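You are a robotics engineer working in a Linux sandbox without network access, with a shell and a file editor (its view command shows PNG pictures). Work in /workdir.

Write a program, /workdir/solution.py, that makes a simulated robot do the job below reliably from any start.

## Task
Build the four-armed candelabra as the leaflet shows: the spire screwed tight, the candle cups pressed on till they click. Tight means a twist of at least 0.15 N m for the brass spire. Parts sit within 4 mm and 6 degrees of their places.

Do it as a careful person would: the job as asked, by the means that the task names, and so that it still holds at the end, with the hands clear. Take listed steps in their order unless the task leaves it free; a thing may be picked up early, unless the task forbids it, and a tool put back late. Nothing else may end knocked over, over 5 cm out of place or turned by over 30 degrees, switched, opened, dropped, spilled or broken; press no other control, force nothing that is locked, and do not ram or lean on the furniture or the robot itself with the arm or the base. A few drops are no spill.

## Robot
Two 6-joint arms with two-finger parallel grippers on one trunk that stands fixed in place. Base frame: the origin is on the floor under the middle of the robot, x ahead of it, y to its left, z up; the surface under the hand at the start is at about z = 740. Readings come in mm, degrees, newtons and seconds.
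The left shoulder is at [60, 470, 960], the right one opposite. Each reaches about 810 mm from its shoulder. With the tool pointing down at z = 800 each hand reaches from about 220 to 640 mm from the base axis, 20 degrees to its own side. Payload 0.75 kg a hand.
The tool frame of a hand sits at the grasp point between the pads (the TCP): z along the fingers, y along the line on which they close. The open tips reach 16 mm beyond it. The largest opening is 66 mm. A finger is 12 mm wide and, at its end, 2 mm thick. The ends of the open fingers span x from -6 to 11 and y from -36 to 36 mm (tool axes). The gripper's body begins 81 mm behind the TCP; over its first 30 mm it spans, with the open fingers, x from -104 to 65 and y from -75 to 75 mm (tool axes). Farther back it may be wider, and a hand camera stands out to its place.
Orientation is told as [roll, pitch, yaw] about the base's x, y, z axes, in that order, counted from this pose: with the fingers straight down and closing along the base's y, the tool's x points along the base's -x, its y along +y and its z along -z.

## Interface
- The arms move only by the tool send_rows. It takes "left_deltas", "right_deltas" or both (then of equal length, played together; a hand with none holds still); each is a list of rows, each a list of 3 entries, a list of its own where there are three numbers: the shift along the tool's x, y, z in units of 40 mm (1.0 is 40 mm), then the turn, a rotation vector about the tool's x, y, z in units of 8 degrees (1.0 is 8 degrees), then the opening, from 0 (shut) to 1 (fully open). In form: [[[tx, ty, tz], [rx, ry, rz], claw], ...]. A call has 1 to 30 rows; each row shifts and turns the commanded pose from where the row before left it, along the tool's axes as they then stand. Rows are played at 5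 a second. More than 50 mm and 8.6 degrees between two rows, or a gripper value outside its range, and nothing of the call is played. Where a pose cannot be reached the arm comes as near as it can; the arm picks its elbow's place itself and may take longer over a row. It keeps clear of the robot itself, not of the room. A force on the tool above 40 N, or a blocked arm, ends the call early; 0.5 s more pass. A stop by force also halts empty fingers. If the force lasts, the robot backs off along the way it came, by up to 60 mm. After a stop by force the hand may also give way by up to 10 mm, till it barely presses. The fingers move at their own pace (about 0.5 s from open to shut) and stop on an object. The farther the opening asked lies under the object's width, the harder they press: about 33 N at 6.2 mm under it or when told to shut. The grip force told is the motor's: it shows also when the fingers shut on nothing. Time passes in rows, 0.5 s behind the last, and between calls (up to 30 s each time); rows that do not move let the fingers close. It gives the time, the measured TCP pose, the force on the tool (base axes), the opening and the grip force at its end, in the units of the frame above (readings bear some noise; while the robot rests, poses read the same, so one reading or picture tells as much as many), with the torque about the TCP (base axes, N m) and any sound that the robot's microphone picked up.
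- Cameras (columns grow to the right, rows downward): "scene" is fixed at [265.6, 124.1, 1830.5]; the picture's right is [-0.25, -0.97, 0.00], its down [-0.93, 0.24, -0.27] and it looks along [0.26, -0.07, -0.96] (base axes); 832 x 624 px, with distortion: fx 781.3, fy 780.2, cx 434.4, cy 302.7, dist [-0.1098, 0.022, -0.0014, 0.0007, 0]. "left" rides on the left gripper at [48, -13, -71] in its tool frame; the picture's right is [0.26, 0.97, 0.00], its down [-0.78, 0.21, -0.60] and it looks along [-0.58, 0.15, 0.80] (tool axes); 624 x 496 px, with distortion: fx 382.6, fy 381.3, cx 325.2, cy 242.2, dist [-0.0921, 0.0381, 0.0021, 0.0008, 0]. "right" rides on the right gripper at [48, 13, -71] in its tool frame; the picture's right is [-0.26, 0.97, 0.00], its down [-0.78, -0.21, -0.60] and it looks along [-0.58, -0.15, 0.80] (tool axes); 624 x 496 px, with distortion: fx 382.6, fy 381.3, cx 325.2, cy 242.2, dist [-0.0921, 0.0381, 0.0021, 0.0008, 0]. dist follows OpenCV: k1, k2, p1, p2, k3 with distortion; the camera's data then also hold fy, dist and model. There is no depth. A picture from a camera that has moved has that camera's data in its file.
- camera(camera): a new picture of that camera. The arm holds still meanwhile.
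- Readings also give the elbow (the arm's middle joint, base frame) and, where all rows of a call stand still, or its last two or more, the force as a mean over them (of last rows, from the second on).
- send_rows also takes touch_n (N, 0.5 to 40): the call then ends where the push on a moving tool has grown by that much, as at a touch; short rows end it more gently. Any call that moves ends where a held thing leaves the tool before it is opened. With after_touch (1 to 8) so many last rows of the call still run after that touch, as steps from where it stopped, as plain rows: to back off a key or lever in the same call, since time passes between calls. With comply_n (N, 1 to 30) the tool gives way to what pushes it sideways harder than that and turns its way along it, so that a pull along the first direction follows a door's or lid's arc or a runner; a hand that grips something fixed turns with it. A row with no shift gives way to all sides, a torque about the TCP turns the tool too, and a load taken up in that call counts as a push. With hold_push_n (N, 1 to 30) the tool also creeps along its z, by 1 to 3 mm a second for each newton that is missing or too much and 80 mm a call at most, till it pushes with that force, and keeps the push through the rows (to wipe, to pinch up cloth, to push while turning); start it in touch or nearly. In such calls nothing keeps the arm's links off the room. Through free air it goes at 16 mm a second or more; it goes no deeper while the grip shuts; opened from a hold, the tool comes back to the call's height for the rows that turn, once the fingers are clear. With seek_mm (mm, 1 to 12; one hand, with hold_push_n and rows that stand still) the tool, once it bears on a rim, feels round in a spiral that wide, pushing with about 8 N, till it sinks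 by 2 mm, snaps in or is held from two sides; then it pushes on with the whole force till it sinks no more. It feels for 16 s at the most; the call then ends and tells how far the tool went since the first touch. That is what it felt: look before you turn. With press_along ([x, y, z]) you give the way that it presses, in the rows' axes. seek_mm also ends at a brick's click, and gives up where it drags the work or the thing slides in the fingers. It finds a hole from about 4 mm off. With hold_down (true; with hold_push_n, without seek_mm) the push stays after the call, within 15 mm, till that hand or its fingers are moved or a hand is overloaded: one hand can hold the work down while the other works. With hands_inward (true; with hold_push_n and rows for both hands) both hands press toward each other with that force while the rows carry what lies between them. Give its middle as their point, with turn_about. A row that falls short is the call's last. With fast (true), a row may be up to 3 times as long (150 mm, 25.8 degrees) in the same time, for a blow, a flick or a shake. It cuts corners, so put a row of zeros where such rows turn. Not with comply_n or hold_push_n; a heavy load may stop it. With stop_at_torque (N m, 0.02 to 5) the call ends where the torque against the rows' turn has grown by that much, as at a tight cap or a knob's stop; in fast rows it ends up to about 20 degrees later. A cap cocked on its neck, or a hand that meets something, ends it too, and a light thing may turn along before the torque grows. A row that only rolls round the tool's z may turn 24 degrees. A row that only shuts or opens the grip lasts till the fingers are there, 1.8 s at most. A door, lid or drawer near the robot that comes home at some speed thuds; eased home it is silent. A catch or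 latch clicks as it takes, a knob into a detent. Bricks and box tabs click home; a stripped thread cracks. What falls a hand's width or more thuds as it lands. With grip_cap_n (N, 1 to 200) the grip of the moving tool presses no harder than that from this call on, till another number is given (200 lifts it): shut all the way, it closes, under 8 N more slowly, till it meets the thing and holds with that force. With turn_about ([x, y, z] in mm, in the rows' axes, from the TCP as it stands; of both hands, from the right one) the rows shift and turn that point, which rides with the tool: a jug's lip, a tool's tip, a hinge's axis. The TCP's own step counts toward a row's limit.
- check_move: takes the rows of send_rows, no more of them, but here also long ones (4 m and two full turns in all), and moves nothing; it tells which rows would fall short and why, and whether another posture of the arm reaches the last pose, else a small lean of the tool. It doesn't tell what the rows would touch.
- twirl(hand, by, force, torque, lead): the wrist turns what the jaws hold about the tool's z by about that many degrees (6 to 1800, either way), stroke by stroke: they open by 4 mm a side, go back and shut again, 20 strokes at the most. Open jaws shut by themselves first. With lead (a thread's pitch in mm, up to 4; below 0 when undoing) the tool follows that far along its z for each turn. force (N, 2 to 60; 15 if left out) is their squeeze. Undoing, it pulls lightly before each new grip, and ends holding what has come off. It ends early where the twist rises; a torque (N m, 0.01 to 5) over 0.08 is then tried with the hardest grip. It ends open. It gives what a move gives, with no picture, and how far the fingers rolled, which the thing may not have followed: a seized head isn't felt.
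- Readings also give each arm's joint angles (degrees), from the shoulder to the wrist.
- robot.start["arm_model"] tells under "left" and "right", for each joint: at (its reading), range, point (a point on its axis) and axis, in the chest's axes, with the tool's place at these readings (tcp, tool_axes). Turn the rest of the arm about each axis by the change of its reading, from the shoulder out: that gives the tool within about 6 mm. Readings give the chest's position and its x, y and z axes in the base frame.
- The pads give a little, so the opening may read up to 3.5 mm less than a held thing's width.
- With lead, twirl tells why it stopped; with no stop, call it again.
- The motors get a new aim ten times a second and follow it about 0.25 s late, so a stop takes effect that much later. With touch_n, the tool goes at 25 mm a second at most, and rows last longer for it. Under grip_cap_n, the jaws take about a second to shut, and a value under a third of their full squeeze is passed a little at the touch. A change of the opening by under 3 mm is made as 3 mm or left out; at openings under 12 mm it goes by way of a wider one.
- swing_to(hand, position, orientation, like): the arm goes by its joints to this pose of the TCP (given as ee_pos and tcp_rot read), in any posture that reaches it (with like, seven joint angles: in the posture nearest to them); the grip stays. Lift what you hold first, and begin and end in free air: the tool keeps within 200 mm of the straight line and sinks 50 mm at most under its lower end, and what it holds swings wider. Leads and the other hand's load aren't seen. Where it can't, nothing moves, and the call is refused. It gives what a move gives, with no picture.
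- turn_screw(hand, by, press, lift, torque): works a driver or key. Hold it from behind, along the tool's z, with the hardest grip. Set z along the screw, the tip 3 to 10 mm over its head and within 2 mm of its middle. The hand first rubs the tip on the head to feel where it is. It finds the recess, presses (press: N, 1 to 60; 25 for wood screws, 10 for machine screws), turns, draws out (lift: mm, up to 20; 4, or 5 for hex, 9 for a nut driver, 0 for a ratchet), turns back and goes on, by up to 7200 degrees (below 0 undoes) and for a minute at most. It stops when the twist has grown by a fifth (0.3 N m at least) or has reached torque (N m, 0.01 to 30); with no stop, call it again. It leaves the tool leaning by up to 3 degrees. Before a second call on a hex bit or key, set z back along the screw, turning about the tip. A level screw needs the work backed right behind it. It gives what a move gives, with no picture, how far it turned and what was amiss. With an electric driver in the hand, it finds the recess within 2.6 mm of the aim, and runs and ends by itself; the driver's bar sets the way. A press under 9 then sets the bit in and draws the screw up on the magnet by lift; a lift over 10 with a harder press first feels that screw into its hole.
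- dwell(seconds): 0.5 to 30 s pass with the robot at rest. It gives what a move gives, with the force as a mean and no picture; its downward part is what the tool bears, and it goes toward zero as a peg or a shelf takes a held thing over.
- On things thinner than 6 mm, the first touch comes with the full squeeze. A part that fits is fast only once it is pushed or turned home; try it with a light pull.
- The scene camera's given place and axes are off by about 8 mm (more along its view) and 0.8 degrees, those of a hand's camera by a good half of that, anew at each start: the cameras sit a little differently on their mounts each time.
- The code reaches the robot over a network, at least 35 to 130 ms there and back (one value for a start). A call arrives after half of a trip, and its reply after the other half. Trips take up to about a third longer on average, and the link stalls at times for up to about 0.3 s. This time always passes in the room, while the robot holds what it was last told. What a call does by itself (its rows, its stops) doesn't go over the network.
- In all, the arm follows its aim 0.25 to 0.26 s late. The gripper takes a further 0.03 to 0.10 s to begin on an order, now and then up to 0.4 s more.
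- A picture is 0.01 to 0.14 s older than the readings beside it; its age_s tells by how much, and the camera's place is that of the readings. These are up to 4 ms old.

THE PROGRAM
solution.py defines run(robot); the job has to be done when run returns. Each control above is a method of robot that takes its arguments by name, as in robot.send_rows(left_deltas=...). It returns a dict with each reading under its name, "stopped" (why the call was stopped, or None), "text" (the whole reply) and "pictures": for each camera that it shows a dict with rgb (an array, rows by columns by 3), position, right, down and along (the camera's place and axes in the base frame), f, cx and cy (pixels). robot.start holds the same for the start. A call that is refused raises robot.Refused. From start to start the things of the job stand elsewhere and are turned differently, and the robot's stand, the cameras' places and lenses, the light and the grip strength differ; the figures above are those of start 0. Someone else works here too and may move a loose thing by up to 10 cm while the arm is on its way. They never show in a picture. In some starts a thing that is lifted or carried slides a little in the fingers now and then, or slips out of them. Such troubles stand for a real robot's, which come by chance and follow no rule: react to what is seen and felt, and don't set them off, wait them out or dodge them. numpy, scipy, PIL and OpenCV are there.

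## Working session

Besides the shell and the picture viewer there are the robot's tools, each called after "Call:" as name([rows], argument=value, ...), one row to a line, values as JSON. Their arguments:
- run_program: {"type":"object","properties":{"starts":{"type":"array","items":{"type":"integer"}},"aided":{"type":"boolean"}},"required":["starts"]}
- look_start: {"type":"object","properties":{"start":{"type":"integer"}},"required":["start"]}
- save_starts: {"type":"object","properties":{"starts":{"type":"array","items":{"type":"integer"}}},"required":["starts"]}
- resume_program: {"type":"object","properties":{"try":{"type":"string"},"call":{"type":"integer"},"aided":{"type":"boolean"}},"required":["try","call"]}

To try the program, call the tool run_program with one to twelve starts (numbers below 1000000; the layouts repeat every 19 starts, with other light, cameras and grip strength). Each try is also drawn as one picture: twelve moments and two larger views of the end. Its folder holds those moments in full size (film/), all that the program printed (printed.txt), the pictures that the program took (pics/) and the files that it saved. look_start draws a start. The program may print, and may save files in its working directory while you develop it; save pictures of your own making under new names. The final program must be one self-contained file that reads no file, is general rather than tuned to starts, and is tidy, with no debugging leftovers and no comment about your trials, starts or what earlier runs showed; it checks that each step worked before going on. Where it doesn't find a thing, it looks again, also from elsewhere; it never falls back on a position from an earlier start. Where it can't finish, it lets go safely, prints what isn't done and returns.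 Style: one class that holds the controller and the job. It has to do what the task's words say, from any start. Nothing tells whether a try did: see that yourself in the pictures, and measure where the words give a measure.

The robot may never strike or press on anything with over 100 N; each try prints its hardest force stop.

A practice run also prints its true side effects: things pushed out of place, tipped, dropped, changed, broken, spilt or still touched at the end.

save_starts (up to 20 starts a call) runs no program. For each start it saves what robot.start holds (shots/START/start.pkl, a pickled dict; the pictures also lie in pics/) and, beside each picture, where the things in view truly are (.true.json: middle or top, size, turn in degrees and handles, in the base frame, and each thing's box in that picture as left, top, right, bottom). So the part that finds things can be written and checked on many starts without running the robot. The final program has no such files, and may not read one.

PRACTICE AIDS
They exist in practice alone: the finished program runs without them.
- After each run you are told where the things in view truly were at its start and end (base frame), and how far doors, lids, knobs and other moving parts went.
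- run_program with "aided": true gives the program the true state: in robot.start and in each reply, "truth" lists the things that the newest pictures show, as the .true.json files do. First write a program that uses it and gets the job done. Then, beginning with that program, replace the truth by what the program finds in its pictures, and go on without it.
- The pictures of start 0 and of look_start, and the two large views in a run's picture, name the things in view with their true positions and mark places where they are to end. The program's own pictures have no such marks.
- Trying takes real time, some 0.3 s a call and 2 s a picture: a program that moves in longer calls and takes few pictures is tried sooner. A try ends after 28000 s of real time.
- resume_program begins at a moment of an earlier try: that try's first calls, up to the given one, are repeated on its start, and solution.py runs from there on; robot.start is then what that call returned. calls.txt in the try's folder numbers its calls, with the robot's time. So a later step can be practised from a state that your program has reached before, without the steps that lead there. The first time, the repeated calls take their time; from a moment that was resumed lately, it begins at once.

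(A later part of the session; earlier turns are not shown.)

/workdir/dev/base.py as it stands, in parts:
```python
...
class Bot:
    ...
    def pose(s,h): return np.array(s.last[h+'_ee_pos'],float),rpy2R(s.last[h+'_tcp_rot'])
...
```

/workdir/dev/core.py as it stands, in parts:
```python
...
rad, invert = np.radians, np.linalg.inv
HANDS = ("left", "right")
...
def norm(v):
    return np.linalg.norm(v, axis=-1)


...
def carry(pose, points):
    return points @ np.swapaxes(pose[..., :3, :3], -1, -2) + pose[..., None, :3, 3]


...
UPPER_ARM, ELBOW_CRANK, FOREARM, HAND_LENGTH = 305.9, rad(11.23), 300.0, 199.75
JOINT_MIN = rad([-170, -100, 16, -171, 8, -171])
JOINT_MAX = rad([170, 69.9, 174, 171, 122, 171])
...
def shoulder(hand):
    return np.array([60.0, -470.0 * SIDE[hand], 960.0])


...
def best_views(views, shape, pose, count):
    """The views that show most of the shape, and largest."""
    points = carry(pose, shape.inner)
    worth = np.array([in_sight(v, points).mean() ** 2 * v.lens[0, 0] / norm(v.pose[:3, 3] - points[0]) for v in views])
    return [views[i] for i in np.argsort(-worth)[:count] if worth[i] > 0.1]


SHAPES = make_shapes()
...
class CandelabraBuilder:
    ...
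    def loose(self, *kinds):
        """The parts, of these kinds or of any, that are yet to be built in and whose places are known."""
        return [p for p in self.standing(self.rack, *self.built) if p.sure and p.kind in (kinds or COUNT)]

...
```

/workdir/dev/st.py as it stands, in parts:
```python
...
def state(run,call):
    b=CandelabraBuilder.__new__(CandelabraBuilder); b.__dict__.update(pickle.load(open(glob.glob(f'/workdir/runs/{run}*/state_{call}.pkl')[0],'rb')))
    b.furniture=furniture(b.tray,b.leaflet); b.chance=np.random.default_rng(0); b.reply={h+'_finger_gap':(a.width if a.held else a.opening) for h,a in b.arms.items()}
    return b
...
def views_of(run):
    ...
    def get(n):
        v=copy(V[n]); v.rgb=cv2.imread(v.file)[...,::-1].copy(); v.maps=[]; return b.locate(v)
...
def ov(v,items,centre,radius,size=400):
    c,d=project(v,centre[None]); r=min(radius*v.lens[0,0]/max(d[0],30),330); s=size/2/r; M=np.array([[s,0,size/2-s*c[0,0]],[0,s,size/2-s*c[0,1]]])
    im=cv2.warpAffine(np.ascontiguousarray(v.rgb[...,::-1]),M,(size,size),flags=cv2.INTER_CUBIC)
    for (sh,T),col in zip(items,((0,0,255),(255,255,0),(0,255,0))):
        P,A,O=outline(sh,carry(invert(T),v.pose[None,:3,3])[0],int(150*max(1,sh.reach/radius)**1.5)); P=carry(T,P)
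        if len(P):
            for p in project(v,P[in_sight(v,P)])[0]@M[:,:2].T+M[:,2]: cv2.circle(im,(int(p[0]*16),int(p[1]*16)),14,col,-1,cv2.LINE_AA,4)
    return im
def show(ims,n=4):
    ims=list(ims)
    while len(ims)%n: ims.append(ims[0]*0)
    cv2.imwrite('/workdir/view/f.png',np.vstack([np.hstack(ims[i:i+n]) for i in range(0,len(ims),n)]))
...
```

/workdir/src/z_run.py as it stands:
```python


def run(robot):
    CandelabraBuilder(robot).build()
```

```bash
cd /workdir/dev && python3 - <<'E'
from st import *
ims=[]
for run,call,n in (('032_start24',258,265),('032_start24',322,None),('032_start30',301,None)):
    b=state(run,call); get,ns=views_of(run); p=b.loose('spire')[0]
    L=invert(b.tray)@p.pose
    print(run,'base',p.pose[:3,3],'tip',carry(p.pose,np.array([[0,0,58.]]))[0],'tray frame base',L[:3,3],'axis',L[:3,2]*100,'dist',[norm(p.pose[:3,3]-shoulder(h)) for h in HANDS],'tray',b.tray[:3,3],b.tray[:3,0]*100,'leaflet',(invert(b.tray)@b.leaflet)[:3,3],(invert(b.tray)@b.leaflet)[:3,0]*100)
    vs=[get(k) for k in ns if (k<46 if call<300 or run.endswith('30') else 288<k<323)]
    vs=best_views(vs,SHAPES['spire'],p.pose,2)+[vs[-1] if vs[-1].camera=='scene' else [v for v in vs if v.camera=='scene'][0]]
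    if n: vs[0]=get(n)
    ims+=[ov(v,[(SHAPES['spire'],p.pose)],p.pose[:3,3],130,460) for v in vs]
show(ims,3)
print(JOINT_MIN*57.3,JOINT_MAX*57.3,UPPER_ARM,FOREARM,HAND_LENGTH,shoulder('left'))
E
```

```text
032_start24 base [696.2  93.4 752.1] tip [656.4  51.3 755.2] tray frame base [156.6 109.8  12.6] axis [-67.3 -73.7   5.7] dist [np.float64(767.9972541717827), np.float64(874.9038880669863)] tray [537.8 -13.7 738.6] [100.   -1.7   0.5] leaflet [176.  -16.2   0.4] [100.   -1.9  -0.5]
032_start24 base [674.1  86.8 752.7] tip [663.2  29.9 749.9] tray frame base [134.8 102.8  12.8] axis [-17.2 -98.4  -4.5] dist [np.float64(752.9745036632515), np.float64(854.4989469684491)] tray [537.7 -13.8 739.1] [100.   -1.6   0.4] leaflet [176.1 -16.3   0.3] [100.   -2.   -0.4]
032_start30 base [683.5 -79.8 755.1] tip [652.1 -31.1 757.5] tray frame base [151.2  24.5  12.8] axis [-54.2  83.9   4.1] dist [np.float64(856.1573130410342), np.float64(763.4852004347628)] tray [ 532.3 -104.1  741.4] [100.   -0.1   0.5] leaflet [182.2 -95.8  -1.9] [100.    2.2  -0.5]
[-170. -100.   16. -171.    8. -171.] [170.   69.9 174.  171.  122.  171. ] 305.9 300.0 199.75 [ 60. 470. 960.]
```

View /workdir/view/f.png

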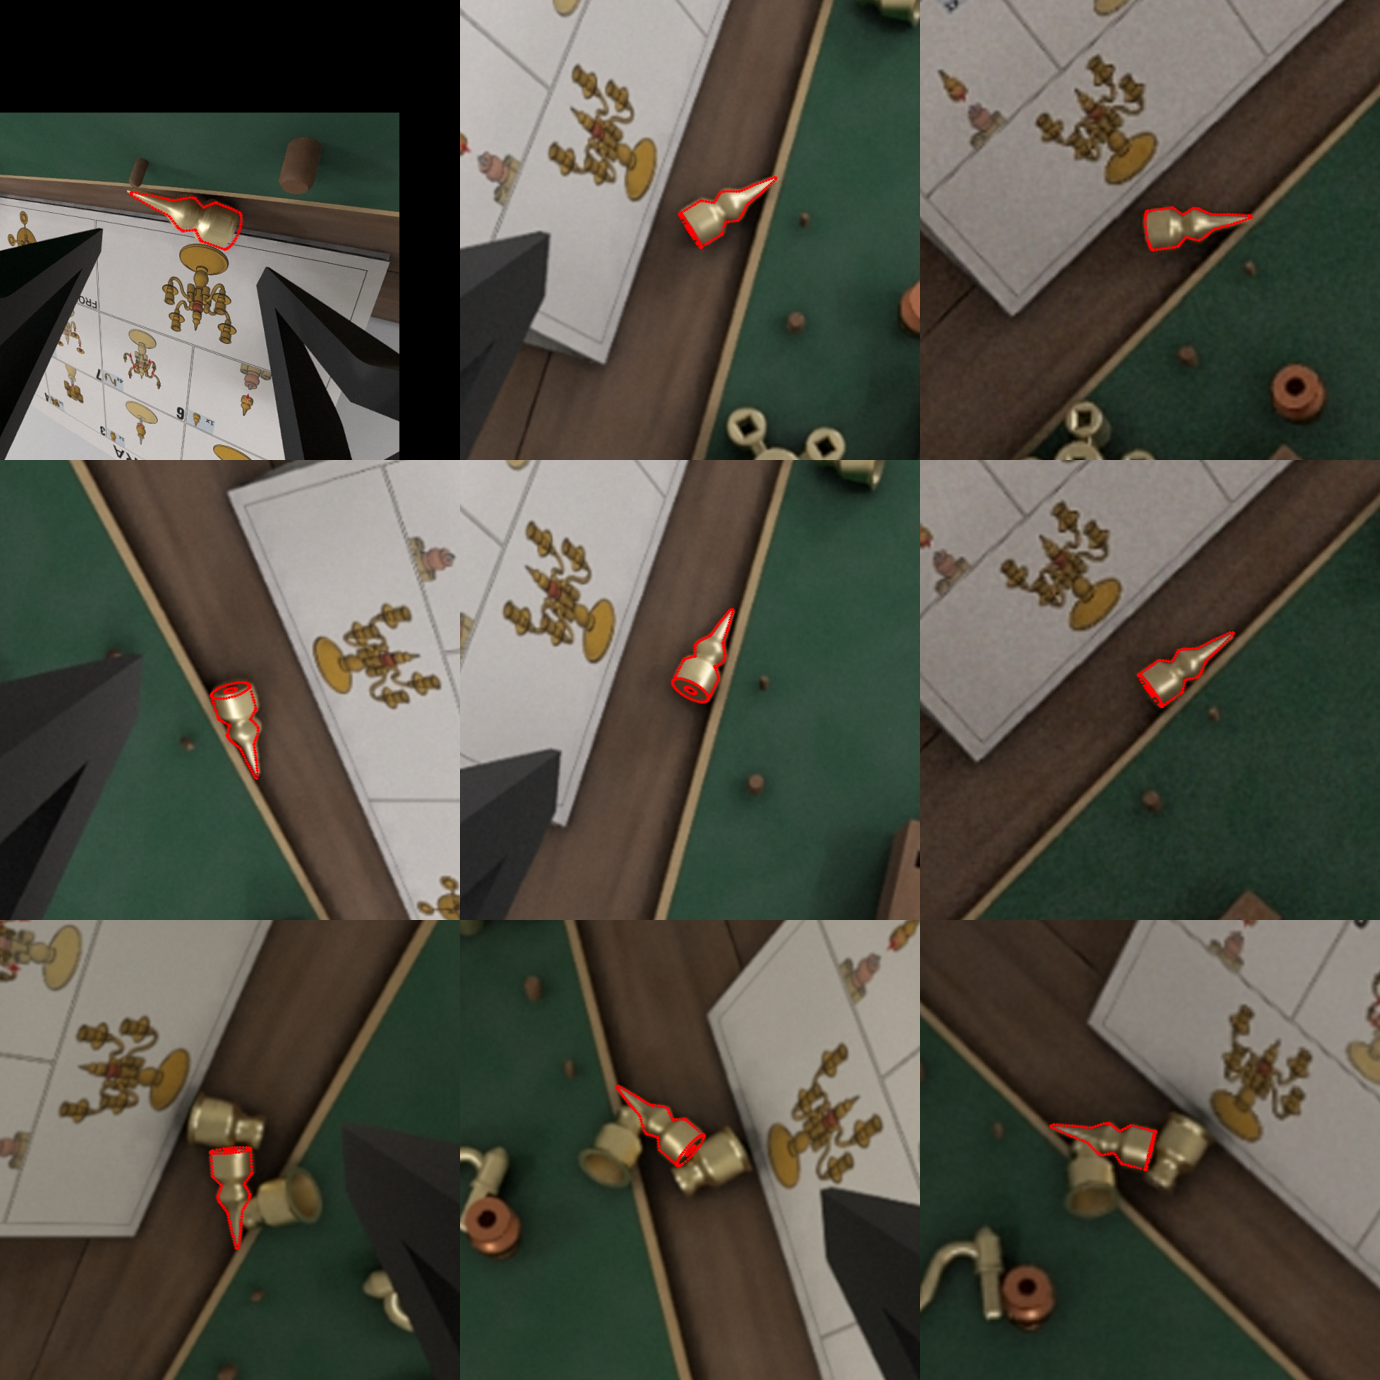

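```bash
cd /workdir && sed -n 1,99p src/a_kin.py
```

```text
"""Builds the four-armed candelabra with two soft arms and three cameras.

The robot first calibrates its joints and cameras from its own pictures. It then finds the
parts by fitting their outlines to the pictures, and assembles them in the leaflet's order.
Lengths are in mm, angles in radians; a pose is a 4 x 4 matrix in the base frame.
"""
from contextlib import suppress
from copy import copy
from functools import cache, partial
from types import SimpleNamespace

import cv2
import numpy as np
from scipy import ndimage, sparse
from scipy.interpolate import CubicSpline
from scipy.spatial import ConvexHull, cKDTree
from scipy.spatial.transform import Rotation

rad, invert = np.radians, np.linalg.inv
HANDS = ("left", "right")
SIDE = {"left": -1, "right": 1}
OTHER = {"left": "right", "right": "left"}
UP = np.array([0.0, 0.0, 1.0])
TABLE = 740.0
OPEN = 66.0

# ---------------------------------------------------------------- poses


def unit(v):
    v = np.asarray(v, float)
    return v / np.maximum(np.linalg.norm(v, axis=-1, keepdims=True), 1e-12)


def norm(v):
    return np.linalg.norm(v, axis=-1)


def turn(axis, angle):
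    """Poses that turn about the x (0), y (1) or z (2) axis."""
    angle = np.asarray(angle, float)
    out = np.tile(np.eye(4), angle.shape + (1, 1))
    i, j = (axis + 1) % 3, (axis + 2) % 3
    out[..., i, i] = out[..., j, j] = np.cos(angle)
    out[..., j, i] = np.sin(angle)
    out[..., i, j] = -np.sin(angle)
    return out


def shift(x, y, z):
    x, y, z = np.broadcast_arrays(x, y, z)
    out = np.tile(np.eye(4), x.shape + (1, 1))
    out[..., :3, 3] = np.stack([x, y, z], -1)
    return out


def pose_of(rotation, place):
    out = shift(*place)
    out[:3, :3] = rotation
    return out


def facing(z, x, place):
    """The pose with this z axis whose x axis is nearest to x."""
    z = unit(z)
    x = unit(x - z * np.dot(x, z))
    return pose_of(np.column_stack([x, np.cross(z, x), z]), place)


def carry(pose, points):
    return points @ np.swapaxes(pose[..., :3, :3], -1, -2) + pose[..., None, :3, 3]


def nudged(pose, step):
    """The pose shifted by step[:3] and turned about its origin by step[3:], in base axes."""
    return pose_of(Rotation.from_rotvec(step[3:]).as_matrix() @ pose[:3, :3], pose[:3, 3] + step[:3])


def step_between(start, end):
    spin = Rotation.from_matrix(end[:3, :3] @ start[:3, :3].T).as_rotvec()
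    return np.r_[end[:3, 3] - start[:3, 3], spin]


def angle_between(a, b):
    return np.arccos(np.clip(np.sum(unit(a) * unit(b), -1), -1, 1))


# ---------------------------------------------------------------- the arms

UPPER_ARM, ELBOW_CRANK, FOREARM, HAND_LENGTH = 305.9, rad(11.23), 300.0, 199.75
JOINT_MIN = rad([-170, -100, 16, -171, 8, -171])
JOINT_MAX = rad([170, 69.9, 174, 171, 122, 171])
FINGERS_DOWN = np.diag([-1.0, 1.0, -1.0])


def shoulder(hand):
    return np.array([60.0, -470.0 * SIDE[hand], 960.0])
```

```bash
cd /workdir && wc -l src/*.py && cat dev/mk.sh && cat src/n_plan.py
```

```text
   158 src/a_kin.py
   110 src/b_cam.py
    96 src/c_shape.py
    39 src/c_sparts.py
   212 src/d_fit.py
   227 src/e_find.py
   196 src/f_room.py
   249 src/m_ctl.py
   269 src/n_plan.py
   678 src/o_job.py
     4 src/z_run.py
  2238 total
#!/bin/bash
cd /workdir; cat src/[a-y]_*.py > dev/core.py
if [ -n "$1" ]; then (echo 'import os; os.environ["OPENBLAS_NUM_THREADS"]="1"'; cat dev/core.py dev/harness.py "$@") > solution.py; else cat dev/core.py src/z_run.py > solution.py; fi
python3 -m py_compile solution.py

    # ------------------------------------------------------------ planning

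    def standing(self, *but):
        """The parts that are known to stand or lie somewhere."""
        but += tuple(arm.held for arm in self.arms.values())
        return [p for p in self.parts if p.sure and not any(p is b for b in but)]

    def room(self, *but):
        """The furniture and the parts as obstacles, the lost ones where they were last."""
        parts = self.standing(*but) + [p for p in self.parts if not p.sure]
        return self.furniture + [shape_obstacle(SHAPES[p.kind], p.pose) for p in parts]

    def other_arm(self, hand):
        """The other arm and what it holds, as obstacles."""
        other = OTHER[hand]
        arm, blocks = self.arms[other], arm_blocks(other, self.joints(other), self.gap(other))
        held = [shape_obstacle(SHAPES[arm.held.kind], self.tool(other) @ arm.grip)] if arm.held else []
        return [block_obstacle(*b) for b in blocks] + held

    def ease(self, hand, q):
        """How well the arm works in these postures: about 0 if well, and minus infinity if not at all."""
        motors = q - self.arms[hand].errors[:6]
        margin = np.degrees(np.minimum(motors - JOINT_MIN, JOINT_MAX - motors))
        with np.errstate(invalid="ignore", over="ignore"):
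            strain = np.sum([0, 0.5, 1, 0.5, 1, 0.5] * np.exp(-margin / [9, 4, 12, 9, 14, 9]), -1)
            return np.where(margin.min(-1) > 0, -strain, -np.inf)

    def options(self, hand, kind, poses, grips, rise, seat=False):
        """Rates taking or putting a part at each pose, in each of its like turns and with each grasp.

        Obstacles are left for check, which is only asked about the options that matter."""
        spins = symmetries(kind)
        poses = poses[:, None] @ spins
        heights = ((invert(self.tray) @ poses)[:, :, None, 2:3] @ grips.tools)[..., 0, :]
        likely = (heights[..., 2] < 0.2) & (np.abs(heights[..., 1]) < 0.75) & (heights[..., 3] > 5)
        if seat and kind == "spire":
            likely &= (grips.tools[:, 2, 2] < -np.cos(rad(6))) & (grips.tools[:, 2, 3] < 24)
        likely[likely] = (heights[likely] @ HAND_CORNERS.T).min(-1) > -GRAZE
        pose, spin, grip = np.nonzero(likely)
        tools, score = poses[pose, spin] @ grips.tools[grip], np.full(likely.shape, -np.inf)
        score[likely] = self.ease(hand, inverse(hand, tools)) - (0.5 if seat else 1.5) * tools[:, 2, 1] ** 2
        return SimpleNamespace(hand=hand, poses=poses, spins=spins, grips=grips, rise=rise, seat=seat, score=score,
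                               best=score.max(1), checked=np.zeros(score.shape, bool))

    def check(self, table, entry, room):
        """Lowers the score of one option by how tight its way in and out is."""
        hand, grips, (pose, spin, grip) = table.hand, table.grips, entry
        tool = table.poses[pose, spin] @ grips.tools[grip]
        up = shift(0, 0, np.linspace(0, table.rise, int(table.rise / 16) + 2)[1:]) @ tool
        q = inverse(hand, np.concatenate([tool @ shift(0, 0, -np.array([0, 8, 22, HOVER])), up]))
        ease, spare = self.ease(hand, q), np.inf
        if ease.min() == -np.inf or np.abs(np.diff(q[np.r_[3:-1:-1, 4:len(q)]], axis=0)).max() > 0.5:
            spare = -1
        for postures, gap in [(q[:1], grips.openings[grip]), (q[1:4], grips.openings[grip]), (q[4:], grips.widths[grip]),
                              (q[3:4], grips.openings[grip] if table.seat else OPEN)]:
            spare = spare if spare < 0 else min(spare, spare_room(room, hand, postures, gap).min() + grips.leeways[grip])
        table.score[entry] -= np.exp(-spare / 3) + 0.5 * (ease[0] - ease.min()) if spare >= 0 else np.inf
        table.checked[entry], table.best[pose, grip] = True, table.score[pose, :, grip].max()

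    def best_moves(self, takes, goals, rests, room, least):
        """The best chain of moves from a take, by way of rests, to a goal; None if none scores above the least.

        Each argument holds one table for each hand. Returns the chain's score and its first move."""
        merits = takes[0].grips.merits
        while True:
            holding, resting = [np.array([t.best.max(0) for t in goals])], []
            for _ in range(2 if rests else 0):
                at_rest = np.array([t.best for t in rests])
                resting.append(np.max(at_rest + (merits + holding[-1])[:, None], (0, 2)) - REGRASP)
                holding.append(np.maximum(holding[-1], np.max(at_rest + resting[-1][:, None], 1)))
            total = np.array([t.best[0] for t in takes]) + merits + holding[-1]
            if total.max() <= least:
                return None
            hand, grip = np.unravel_index(total.argmax(), total.shape)
            chain = [(takes[hand], 0, grip)]
            for level in range(len(resting), 0, -1):
                if holding[level][hand, grip] > holding[level - 1][hand, grip]:
                    rest = np.argmax(at_rest[hand, :, grip] + resting[level - 1])
                    chain.append((rests[hand], rest, grip))
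                    onward = at_rest[:, rest] + merits + holding[level - 1]
                    hand, grip = np.unravel_index(onward.argmax(), onward.shape)
                    chain.append((rests[hand], rest, grip))
            chain.append((goals[hand], goals[hand].best[:, grip].argmax(), grip))
            chain = [(table, (pose, table.score[pose, :, grip].argmax(), grip)) for table, pose, grip in chain]
            if all(table.checked[entry] for table, entry in chain):
                (take, (_, spin, grip)), (put, (goal, put_spin, _)) = chain[:2]
                return SimpleNamespace(score=total.max(), hand=take.hand, grasp=take.spins[spin] @ take.grips.tools[grip],
                                       width=take.grips.widths[grip], opening=take.grips.openings[grip],
                                       firm=not take.grips.leeways[grip], end=put.poses[goal, put_spin],
                                       goal=goal if len(chain) == 2 else None)
            for table, entry in chain:
                if not table.checked[entry]:
                    self.check(table, entry, room)

    def rests(self, part, leans, away):
        """Poses with these leans in which a part can wait on free places of the table or the tray, so far from the site."""
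        shape, spots = SHAPES[part.kind], lattice(np.arange(275, 560, 15.0), np.arange(-440, 441, 20.0), [TABLE])
        spots[:, 2] -= over_floor(self.tray, spots)
        others = [shape_obstacle(SHAPES[p.kind], p.pose) for p in self.standing(part)] + self.furniture[2:]
        spokes = np.vstack([turn(2, np.arange(12) * np.pi / 6)[:, :3, 0], [0, 0, 0]])
        free = distances(others, spots[:, None] + 0.8 * shape.reach * spokes + [0, 0, 8]).min(1) > 14
        free &= np.abs(over_floor(self.tray, spots[:, None] + (0.8 * shape.reach + 11) * spokes)).max(1) < FELT / 2
        centre = self.built[0].pose if self.built else self.site
        spots = spots[free & (norm(spots[:, :2] - centre[:2, 3]) > away + shape.reach)]
        spots = np.unique([spots[norm(spots[:, :2] - wish).argmin()] for wish in WAITING_PLACES], axis=0)
        turns = [turn(2, yaw) @ turn(int(part.kind != "arm"), rad(lean)) @ shift(*-shape.middle)
                 for lean in leans for yaw in rad(np.arange(0, 360, 15) if lean else np.arange(0, 90, 15)[:1 + 2 * shape.folds])]
        poses = [rested(part.kind, shift(*spot) @ t, self.tray) for spot in spots for t in turns]
        if part.kind == "arm" and leans is RESTS["arm"]:
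            room, body = self.room(part, self.rack), shape.cloud[::4, :3]
            upright = [self.rack.pose @ shift(0, y, 0) @ way for y in RACK_HOLES for way in QUARTERS[::2]]
            poses += [pose for pose in upright if distances(room, carry(pose, body)).min() > 6]
        return np.array(poses)

    def choice_of(self, part, found):
        """A table of grasps whose merits are shuffled the more, the more often the part has given trouble."""
        grips = grasp_table(found)
        grips.merits = grips.merits + 0.25 * min(part.failures, 4) * self.chance.normal(size=len(found))
        return grips

    def plan_take(self, part, room, rough=False):
        """The best grasp of a part, whatever is to follow; None if there is none."""
        grips = self.choice_of(part, grasps(part.kind, rough))
        takes = [self.options(hand, part.kind, part.pose[None], grips, LIFT) for hand in HANDS]
        return self.best_moves(takes, takes, [], room, -30)

    def plan_move(self, part, goals, rise, least=-12.0, regrasp=True, rough=False):
        """The first move of the best way to bring a part, held or not, to one of the goals; None if there is no way.

        The goals are seats that it enters from the height rise, or without that places to set it down."""
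        room, holder = self.room(part), next((arm for arm in self.arms.values() if arm.held is part), None)
        hold = [(invert(holder.grip), holder.width, holder.release, 0.0, 2.5)] if holder else []
        grips = self.choice_of(part, hold + grasps(part.kind, rough) * (regrasp or not holder))
        takes = [self.options(hand, part.kind, part.pose[None], grips, LIFT) for hand in HANDS]
        fits = [self.options(hand, part.kind, goals, grips, rise or LIFT, bool(rise)) for hand in HANDS]
        for take, put in zip(takes, fits) if holder else ():
            take.checked[:], take.best[:] = True, -np.inf
            take.best[0, 0] = 0 if holder is self.arms[take.hand] else -np.inf
            put.best[:, 0] += 0 if holder.firm or not rise else -np.inf
        move = self.best_moves(takes, fits, [], room, least)
        least = move.score if move else least
        if regrasp and least < -REGRASP and (holder or self.best_moves(takes, takes, [], room, -30)):
            poses = self.rests(part, RESTS[part.kind], 100)
            rests = [self.options(hand, part.kind, poses, grips, LIFT) for hand in HANDS]
            move = self.best_moves(takes, fits, rests, room, least) or move
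        return move

    def plan_aside(self, part, rough=False):
        """The move that takes a part out of the way: to a pose in which it rests, or else as upright as can be."""
        for leans in [RESTS[part.kind]] + [[lean, -lean] for lean in range(25, 180, 25)]:
            move = self.plan_move(part, self.rests(part, leans, 180), None, -30, False, rough)
            if move:
                move.steady = leans is RESTS[part.kind]
                return move
        return None

    def plan_drag(self, foot, site):
        """The best grasp by which to slide the foot, which is too heavy to lift, to the site; None if there is none."""
        room, grips, end = self.room(foot), self.choice_of(foot, grasps("foot")), nearest_like("foot", site, foot.pose)
        way = np.array([nudged(foot.pose, share * step_between(foot.pose, end)) for share in np.linspace(0, 1, 6)])
        tables = [self.options(hand, "foot", way, grips, 10) for hand in HANDS]
        while True:
            total = np.array([table.score.mean(0) for table in tables]) + grips.merits
            hand, spin, grip = np.unravel_index(total.argmax(), total.shape)
            table, unchecked = tables[hand], np.flatnonzero(~tables[hand].checked[:, spin, grip])
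            if total.max() == -np.inf:
                return None
            if not len(unchecked):
                return SimpleNamespace(score=total.max(), hand=table.hand, grasp=table.spins[spin] @ grips.tools[grip],
                                       width=grips.widths[grip], opening=grips.openings[grip], firm=True)
            self.check(table, (unchecked[0], spin, grip), room)

    def plan_push(self, part):
        """The best stroke by which the fingertips push a part toward a shoulder: the hand, its first pose and its shift."""
        body, strokes = carry(part.pose, SHAPES[part.kind].cloud[::3, :3]), []
        middle, room, full_room = body.mean(0), self.room(part), self.room()
        behind, below, bearing, tilt, roll = lattice([7, 14, 24], [-3, 1, 5], *map(rad, (range(-90, 91, 15), range(0, 80, 10),
                                                                                         range(0, 360, 45)))).T
        turns = turn(2, bearing) @ turn(1, np.pi - tilt) @ turn(2, roll) @ shift(0, 0, -14)
        for heading, length in lattice(rad(range(0, 360, 15)), [40, 80, 140]):
            way = (self.tray @ turn(2, heading))[:3, 0]
            if middle[0] + length * way[0] < 300 or distances(self.furniture, body + np.linspace(0, length, 8)[:, None, None] * way).min() < -2.5:
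                continue
            tips = middle - np.outer(np.max((middle - body) @ way) + behind, way) - np.outer(below, UP)
            tools, slides = shift(*tips.T) @ turns, np.outer(length + behind, way)
            for hand in HANDS:
                gain = norm(middle - shoulder(hand)) - norm(middle + length * way - shoulder(hand))
                if gain > 0.25 * length:
                    ease = np.minimum(*(self.ease(hand, inverse(hand, t)) for t in (tools, shift(*slides.T) @ tools)))
                    score = ease + gain / 25 + below / 6 - behind / 30
                    strokes += [(score[i], hand, tools[i], slides[i]) for i in np.flatnonzero(score > -np.inf)]
        back = shift(0, 0, -np.array([0, 12, 28, HOVER]))
        for _, hand, tool, slide in sorted(strokes, key=lambda stroke: -stroke[0]):
            if distances(full_room, hand_points(tool, PUSHING_GAP, COARSE_PROBES)).min() < 3:
                continue
            along = shift(*np.outer(np.linspace(0, 1, 16), slide).T) @ tool
            q = inverse(hand, np.concatenate([tool @ back, along, along[-1] @ back]))
            if self.ease(hand, q).min() > -np.inf and spare_room(full_room, hand, q[:4], PUSHING_GAP).min() > 3 \
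                    and spare_room(room, hand, q[4:], PUSHING_GAP).min() > 3:
                return hand, tool, slide
        return None

    def route(self, hand, goal):
        """Postures by which the arm gets to the goal with room to spare."""
        arm, start, room = self.arms[hand], self.joints(hand), self.room() + self.other_arm(hand)
        load = carry(arm.grip, thinned(SHAPES[arm.held.kind].cloud[:, :3], 7)) if arm.held else None
        gap = self.gap(hand) if arm.held else arm.opening
        ends = forward(hand, np.array([start, goal]))
        spare_at_ends = spare_room(room, hand, np.array([start, goal]), gap, COARSE_PROBES, load)

        def passable(a, b, margin):
            count = int(np.abs(b - a) @ JOINT_LEVERS / 24) + 2
            q = np.linspace(a, b, count)
            tools = forward(hand, q)
            away = np.maximum(norm(tools[:, None, :3, 3] - ends[:, :3, 3]), 100 * norm(q[:, None] - [start, goal]))
            wanted = np.minimum(margin, (spare_at_ends - 1.5 + 0.2 * away).min(1))
            return all(np.all(spare_room(room, hand, q[k::4], gap, COARSE_PROBES, load) >= wanted[k::4]) for k in range(min(4, count)))

        raised = shift(0, 0, np.array([50, 110, 180, 250]))[:, None] @ ends
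        across = [nudged(a, step_between(a, b) * share) for a, b in raised for share in (1 / 3, 2 / 3)]
        tucked = np.array([start, goal]) + rad([[0, -15, 0, 0, 0, 0], [0, -35, 10, 0, 0, 0]])[:, None]
        vias = np.vstack([inverse(hand, np.concatenate([*raised, across, ends @ shift(0, 0, -70)])), *tucked, PARK])
        for margin, extra in ((16, 0), (12, 30), (5, 60)):
            scatter = np.linspace(start, goal, extra) + self.chance.normal(size=(extra, 6)) * rad([20, 20, 25, 30, 25, 30])
            nodes = np.vstack([vias, scatter])
            nodes = nodes[self.ease(hand, nodes) > -np.inf]
            nodes = np.vstack([start, goal, nodes[spare_room(room, hand, nodes, gap, COARSE_PROBES, load) > margin]])
            cost, clear = norm((nodes[:, None] - nodes) * JOINT_LEVERS) + 40, set()
            while True:
                before = sparse.csgraph.dijkstra(cost, indices=1, return_predecessors=True)[1]
                if before[0] < 0:
                    break
                path = [0]
                while path[-1] != 1:
                    path.append(before[path[-1]])
                for i, j in zip(path, path[1:]):
                    if (i, j) not in clear and not passable(nodes[i], nodes[j], margin):
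                        cost[i, j] = cost[j, i] = 0
                        break
                    clear.add((i, j))
                else:
                    return nodes[path[1:]]
        return None

    def viewpoints(self, hand, points, eyes, ranges=(170, 220, 290, 380), heights=(12, 28, 45, 62), avoid=()):
        """Postures, the best first, in which a hand's camera sees the points from another side than these eyes."""
        centre = points.mean(0)
        bearing, height, distance, roll = lattice(rad(np.arange(0, 360, 15)), rad(heights), ranges,
                                                  rad([0, -35, 35, -70, 70, -110, 110, 180])).T
        aimed = shift(*centre) @ turn(2, bearing) @ turn(0, -np.pi / 2 - height) @ turn(2, roll) @ shift(0, 0, -distance)
        cameras = aimed @ turn(0, rad(-9))
        q = inverse(hand, cameras @ invert(self.mount(hand)))
        score = 0.5 * self.ease(hand, q) - distance / 200 - 0.1 * np.nan_to_num(norm(q - self.joints(hand)))
        for eye in eyes:
            score -= 2.5 * np.abs(unit(aimed[:, :3, 2] * [2, 2, 1]) @ unit((centre - eye) * [2, 2, 1])) ** 3
        room, cover, rated = self.room() + self.other_arm(hand) + list(avoid), cover_of(self.standing()), []
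        cover = cover[norm(cover - centre) < 260]
        screens = arm_blocks(OTHER[hand], self.joints(OTHER[hand]), self.gap(OTHER[hand]))
        order = np.argsort(-score)[:np.sum(score > -np.inf)]
        for batch in (order[i:i + 20] for i in range(0, len(order), 20)):
            if len(rated) > 2 and score[batch[0]] < max(merit for merit, _ in rated):
                break
            for i in batch[spare_room(room, hand, q[batch], OPEN, COARSE_PROBES) > 14]:
                view = copy(self.sample_views[hand])
                view.pose, view.blocks = cameras[i], screens + hand_blocks(forward(hand, q[i]), OPEN)[:2]
                facing_eye = points + 6 * unit(cameras[i, :3, 3] - points)
                rated.append((score[i] - 4 * (1 - in_sight(view, facing_eye, cover).mean()), i))
        return [q[i] for _, i in sorted(rated, reverse=True)[:5]]
```

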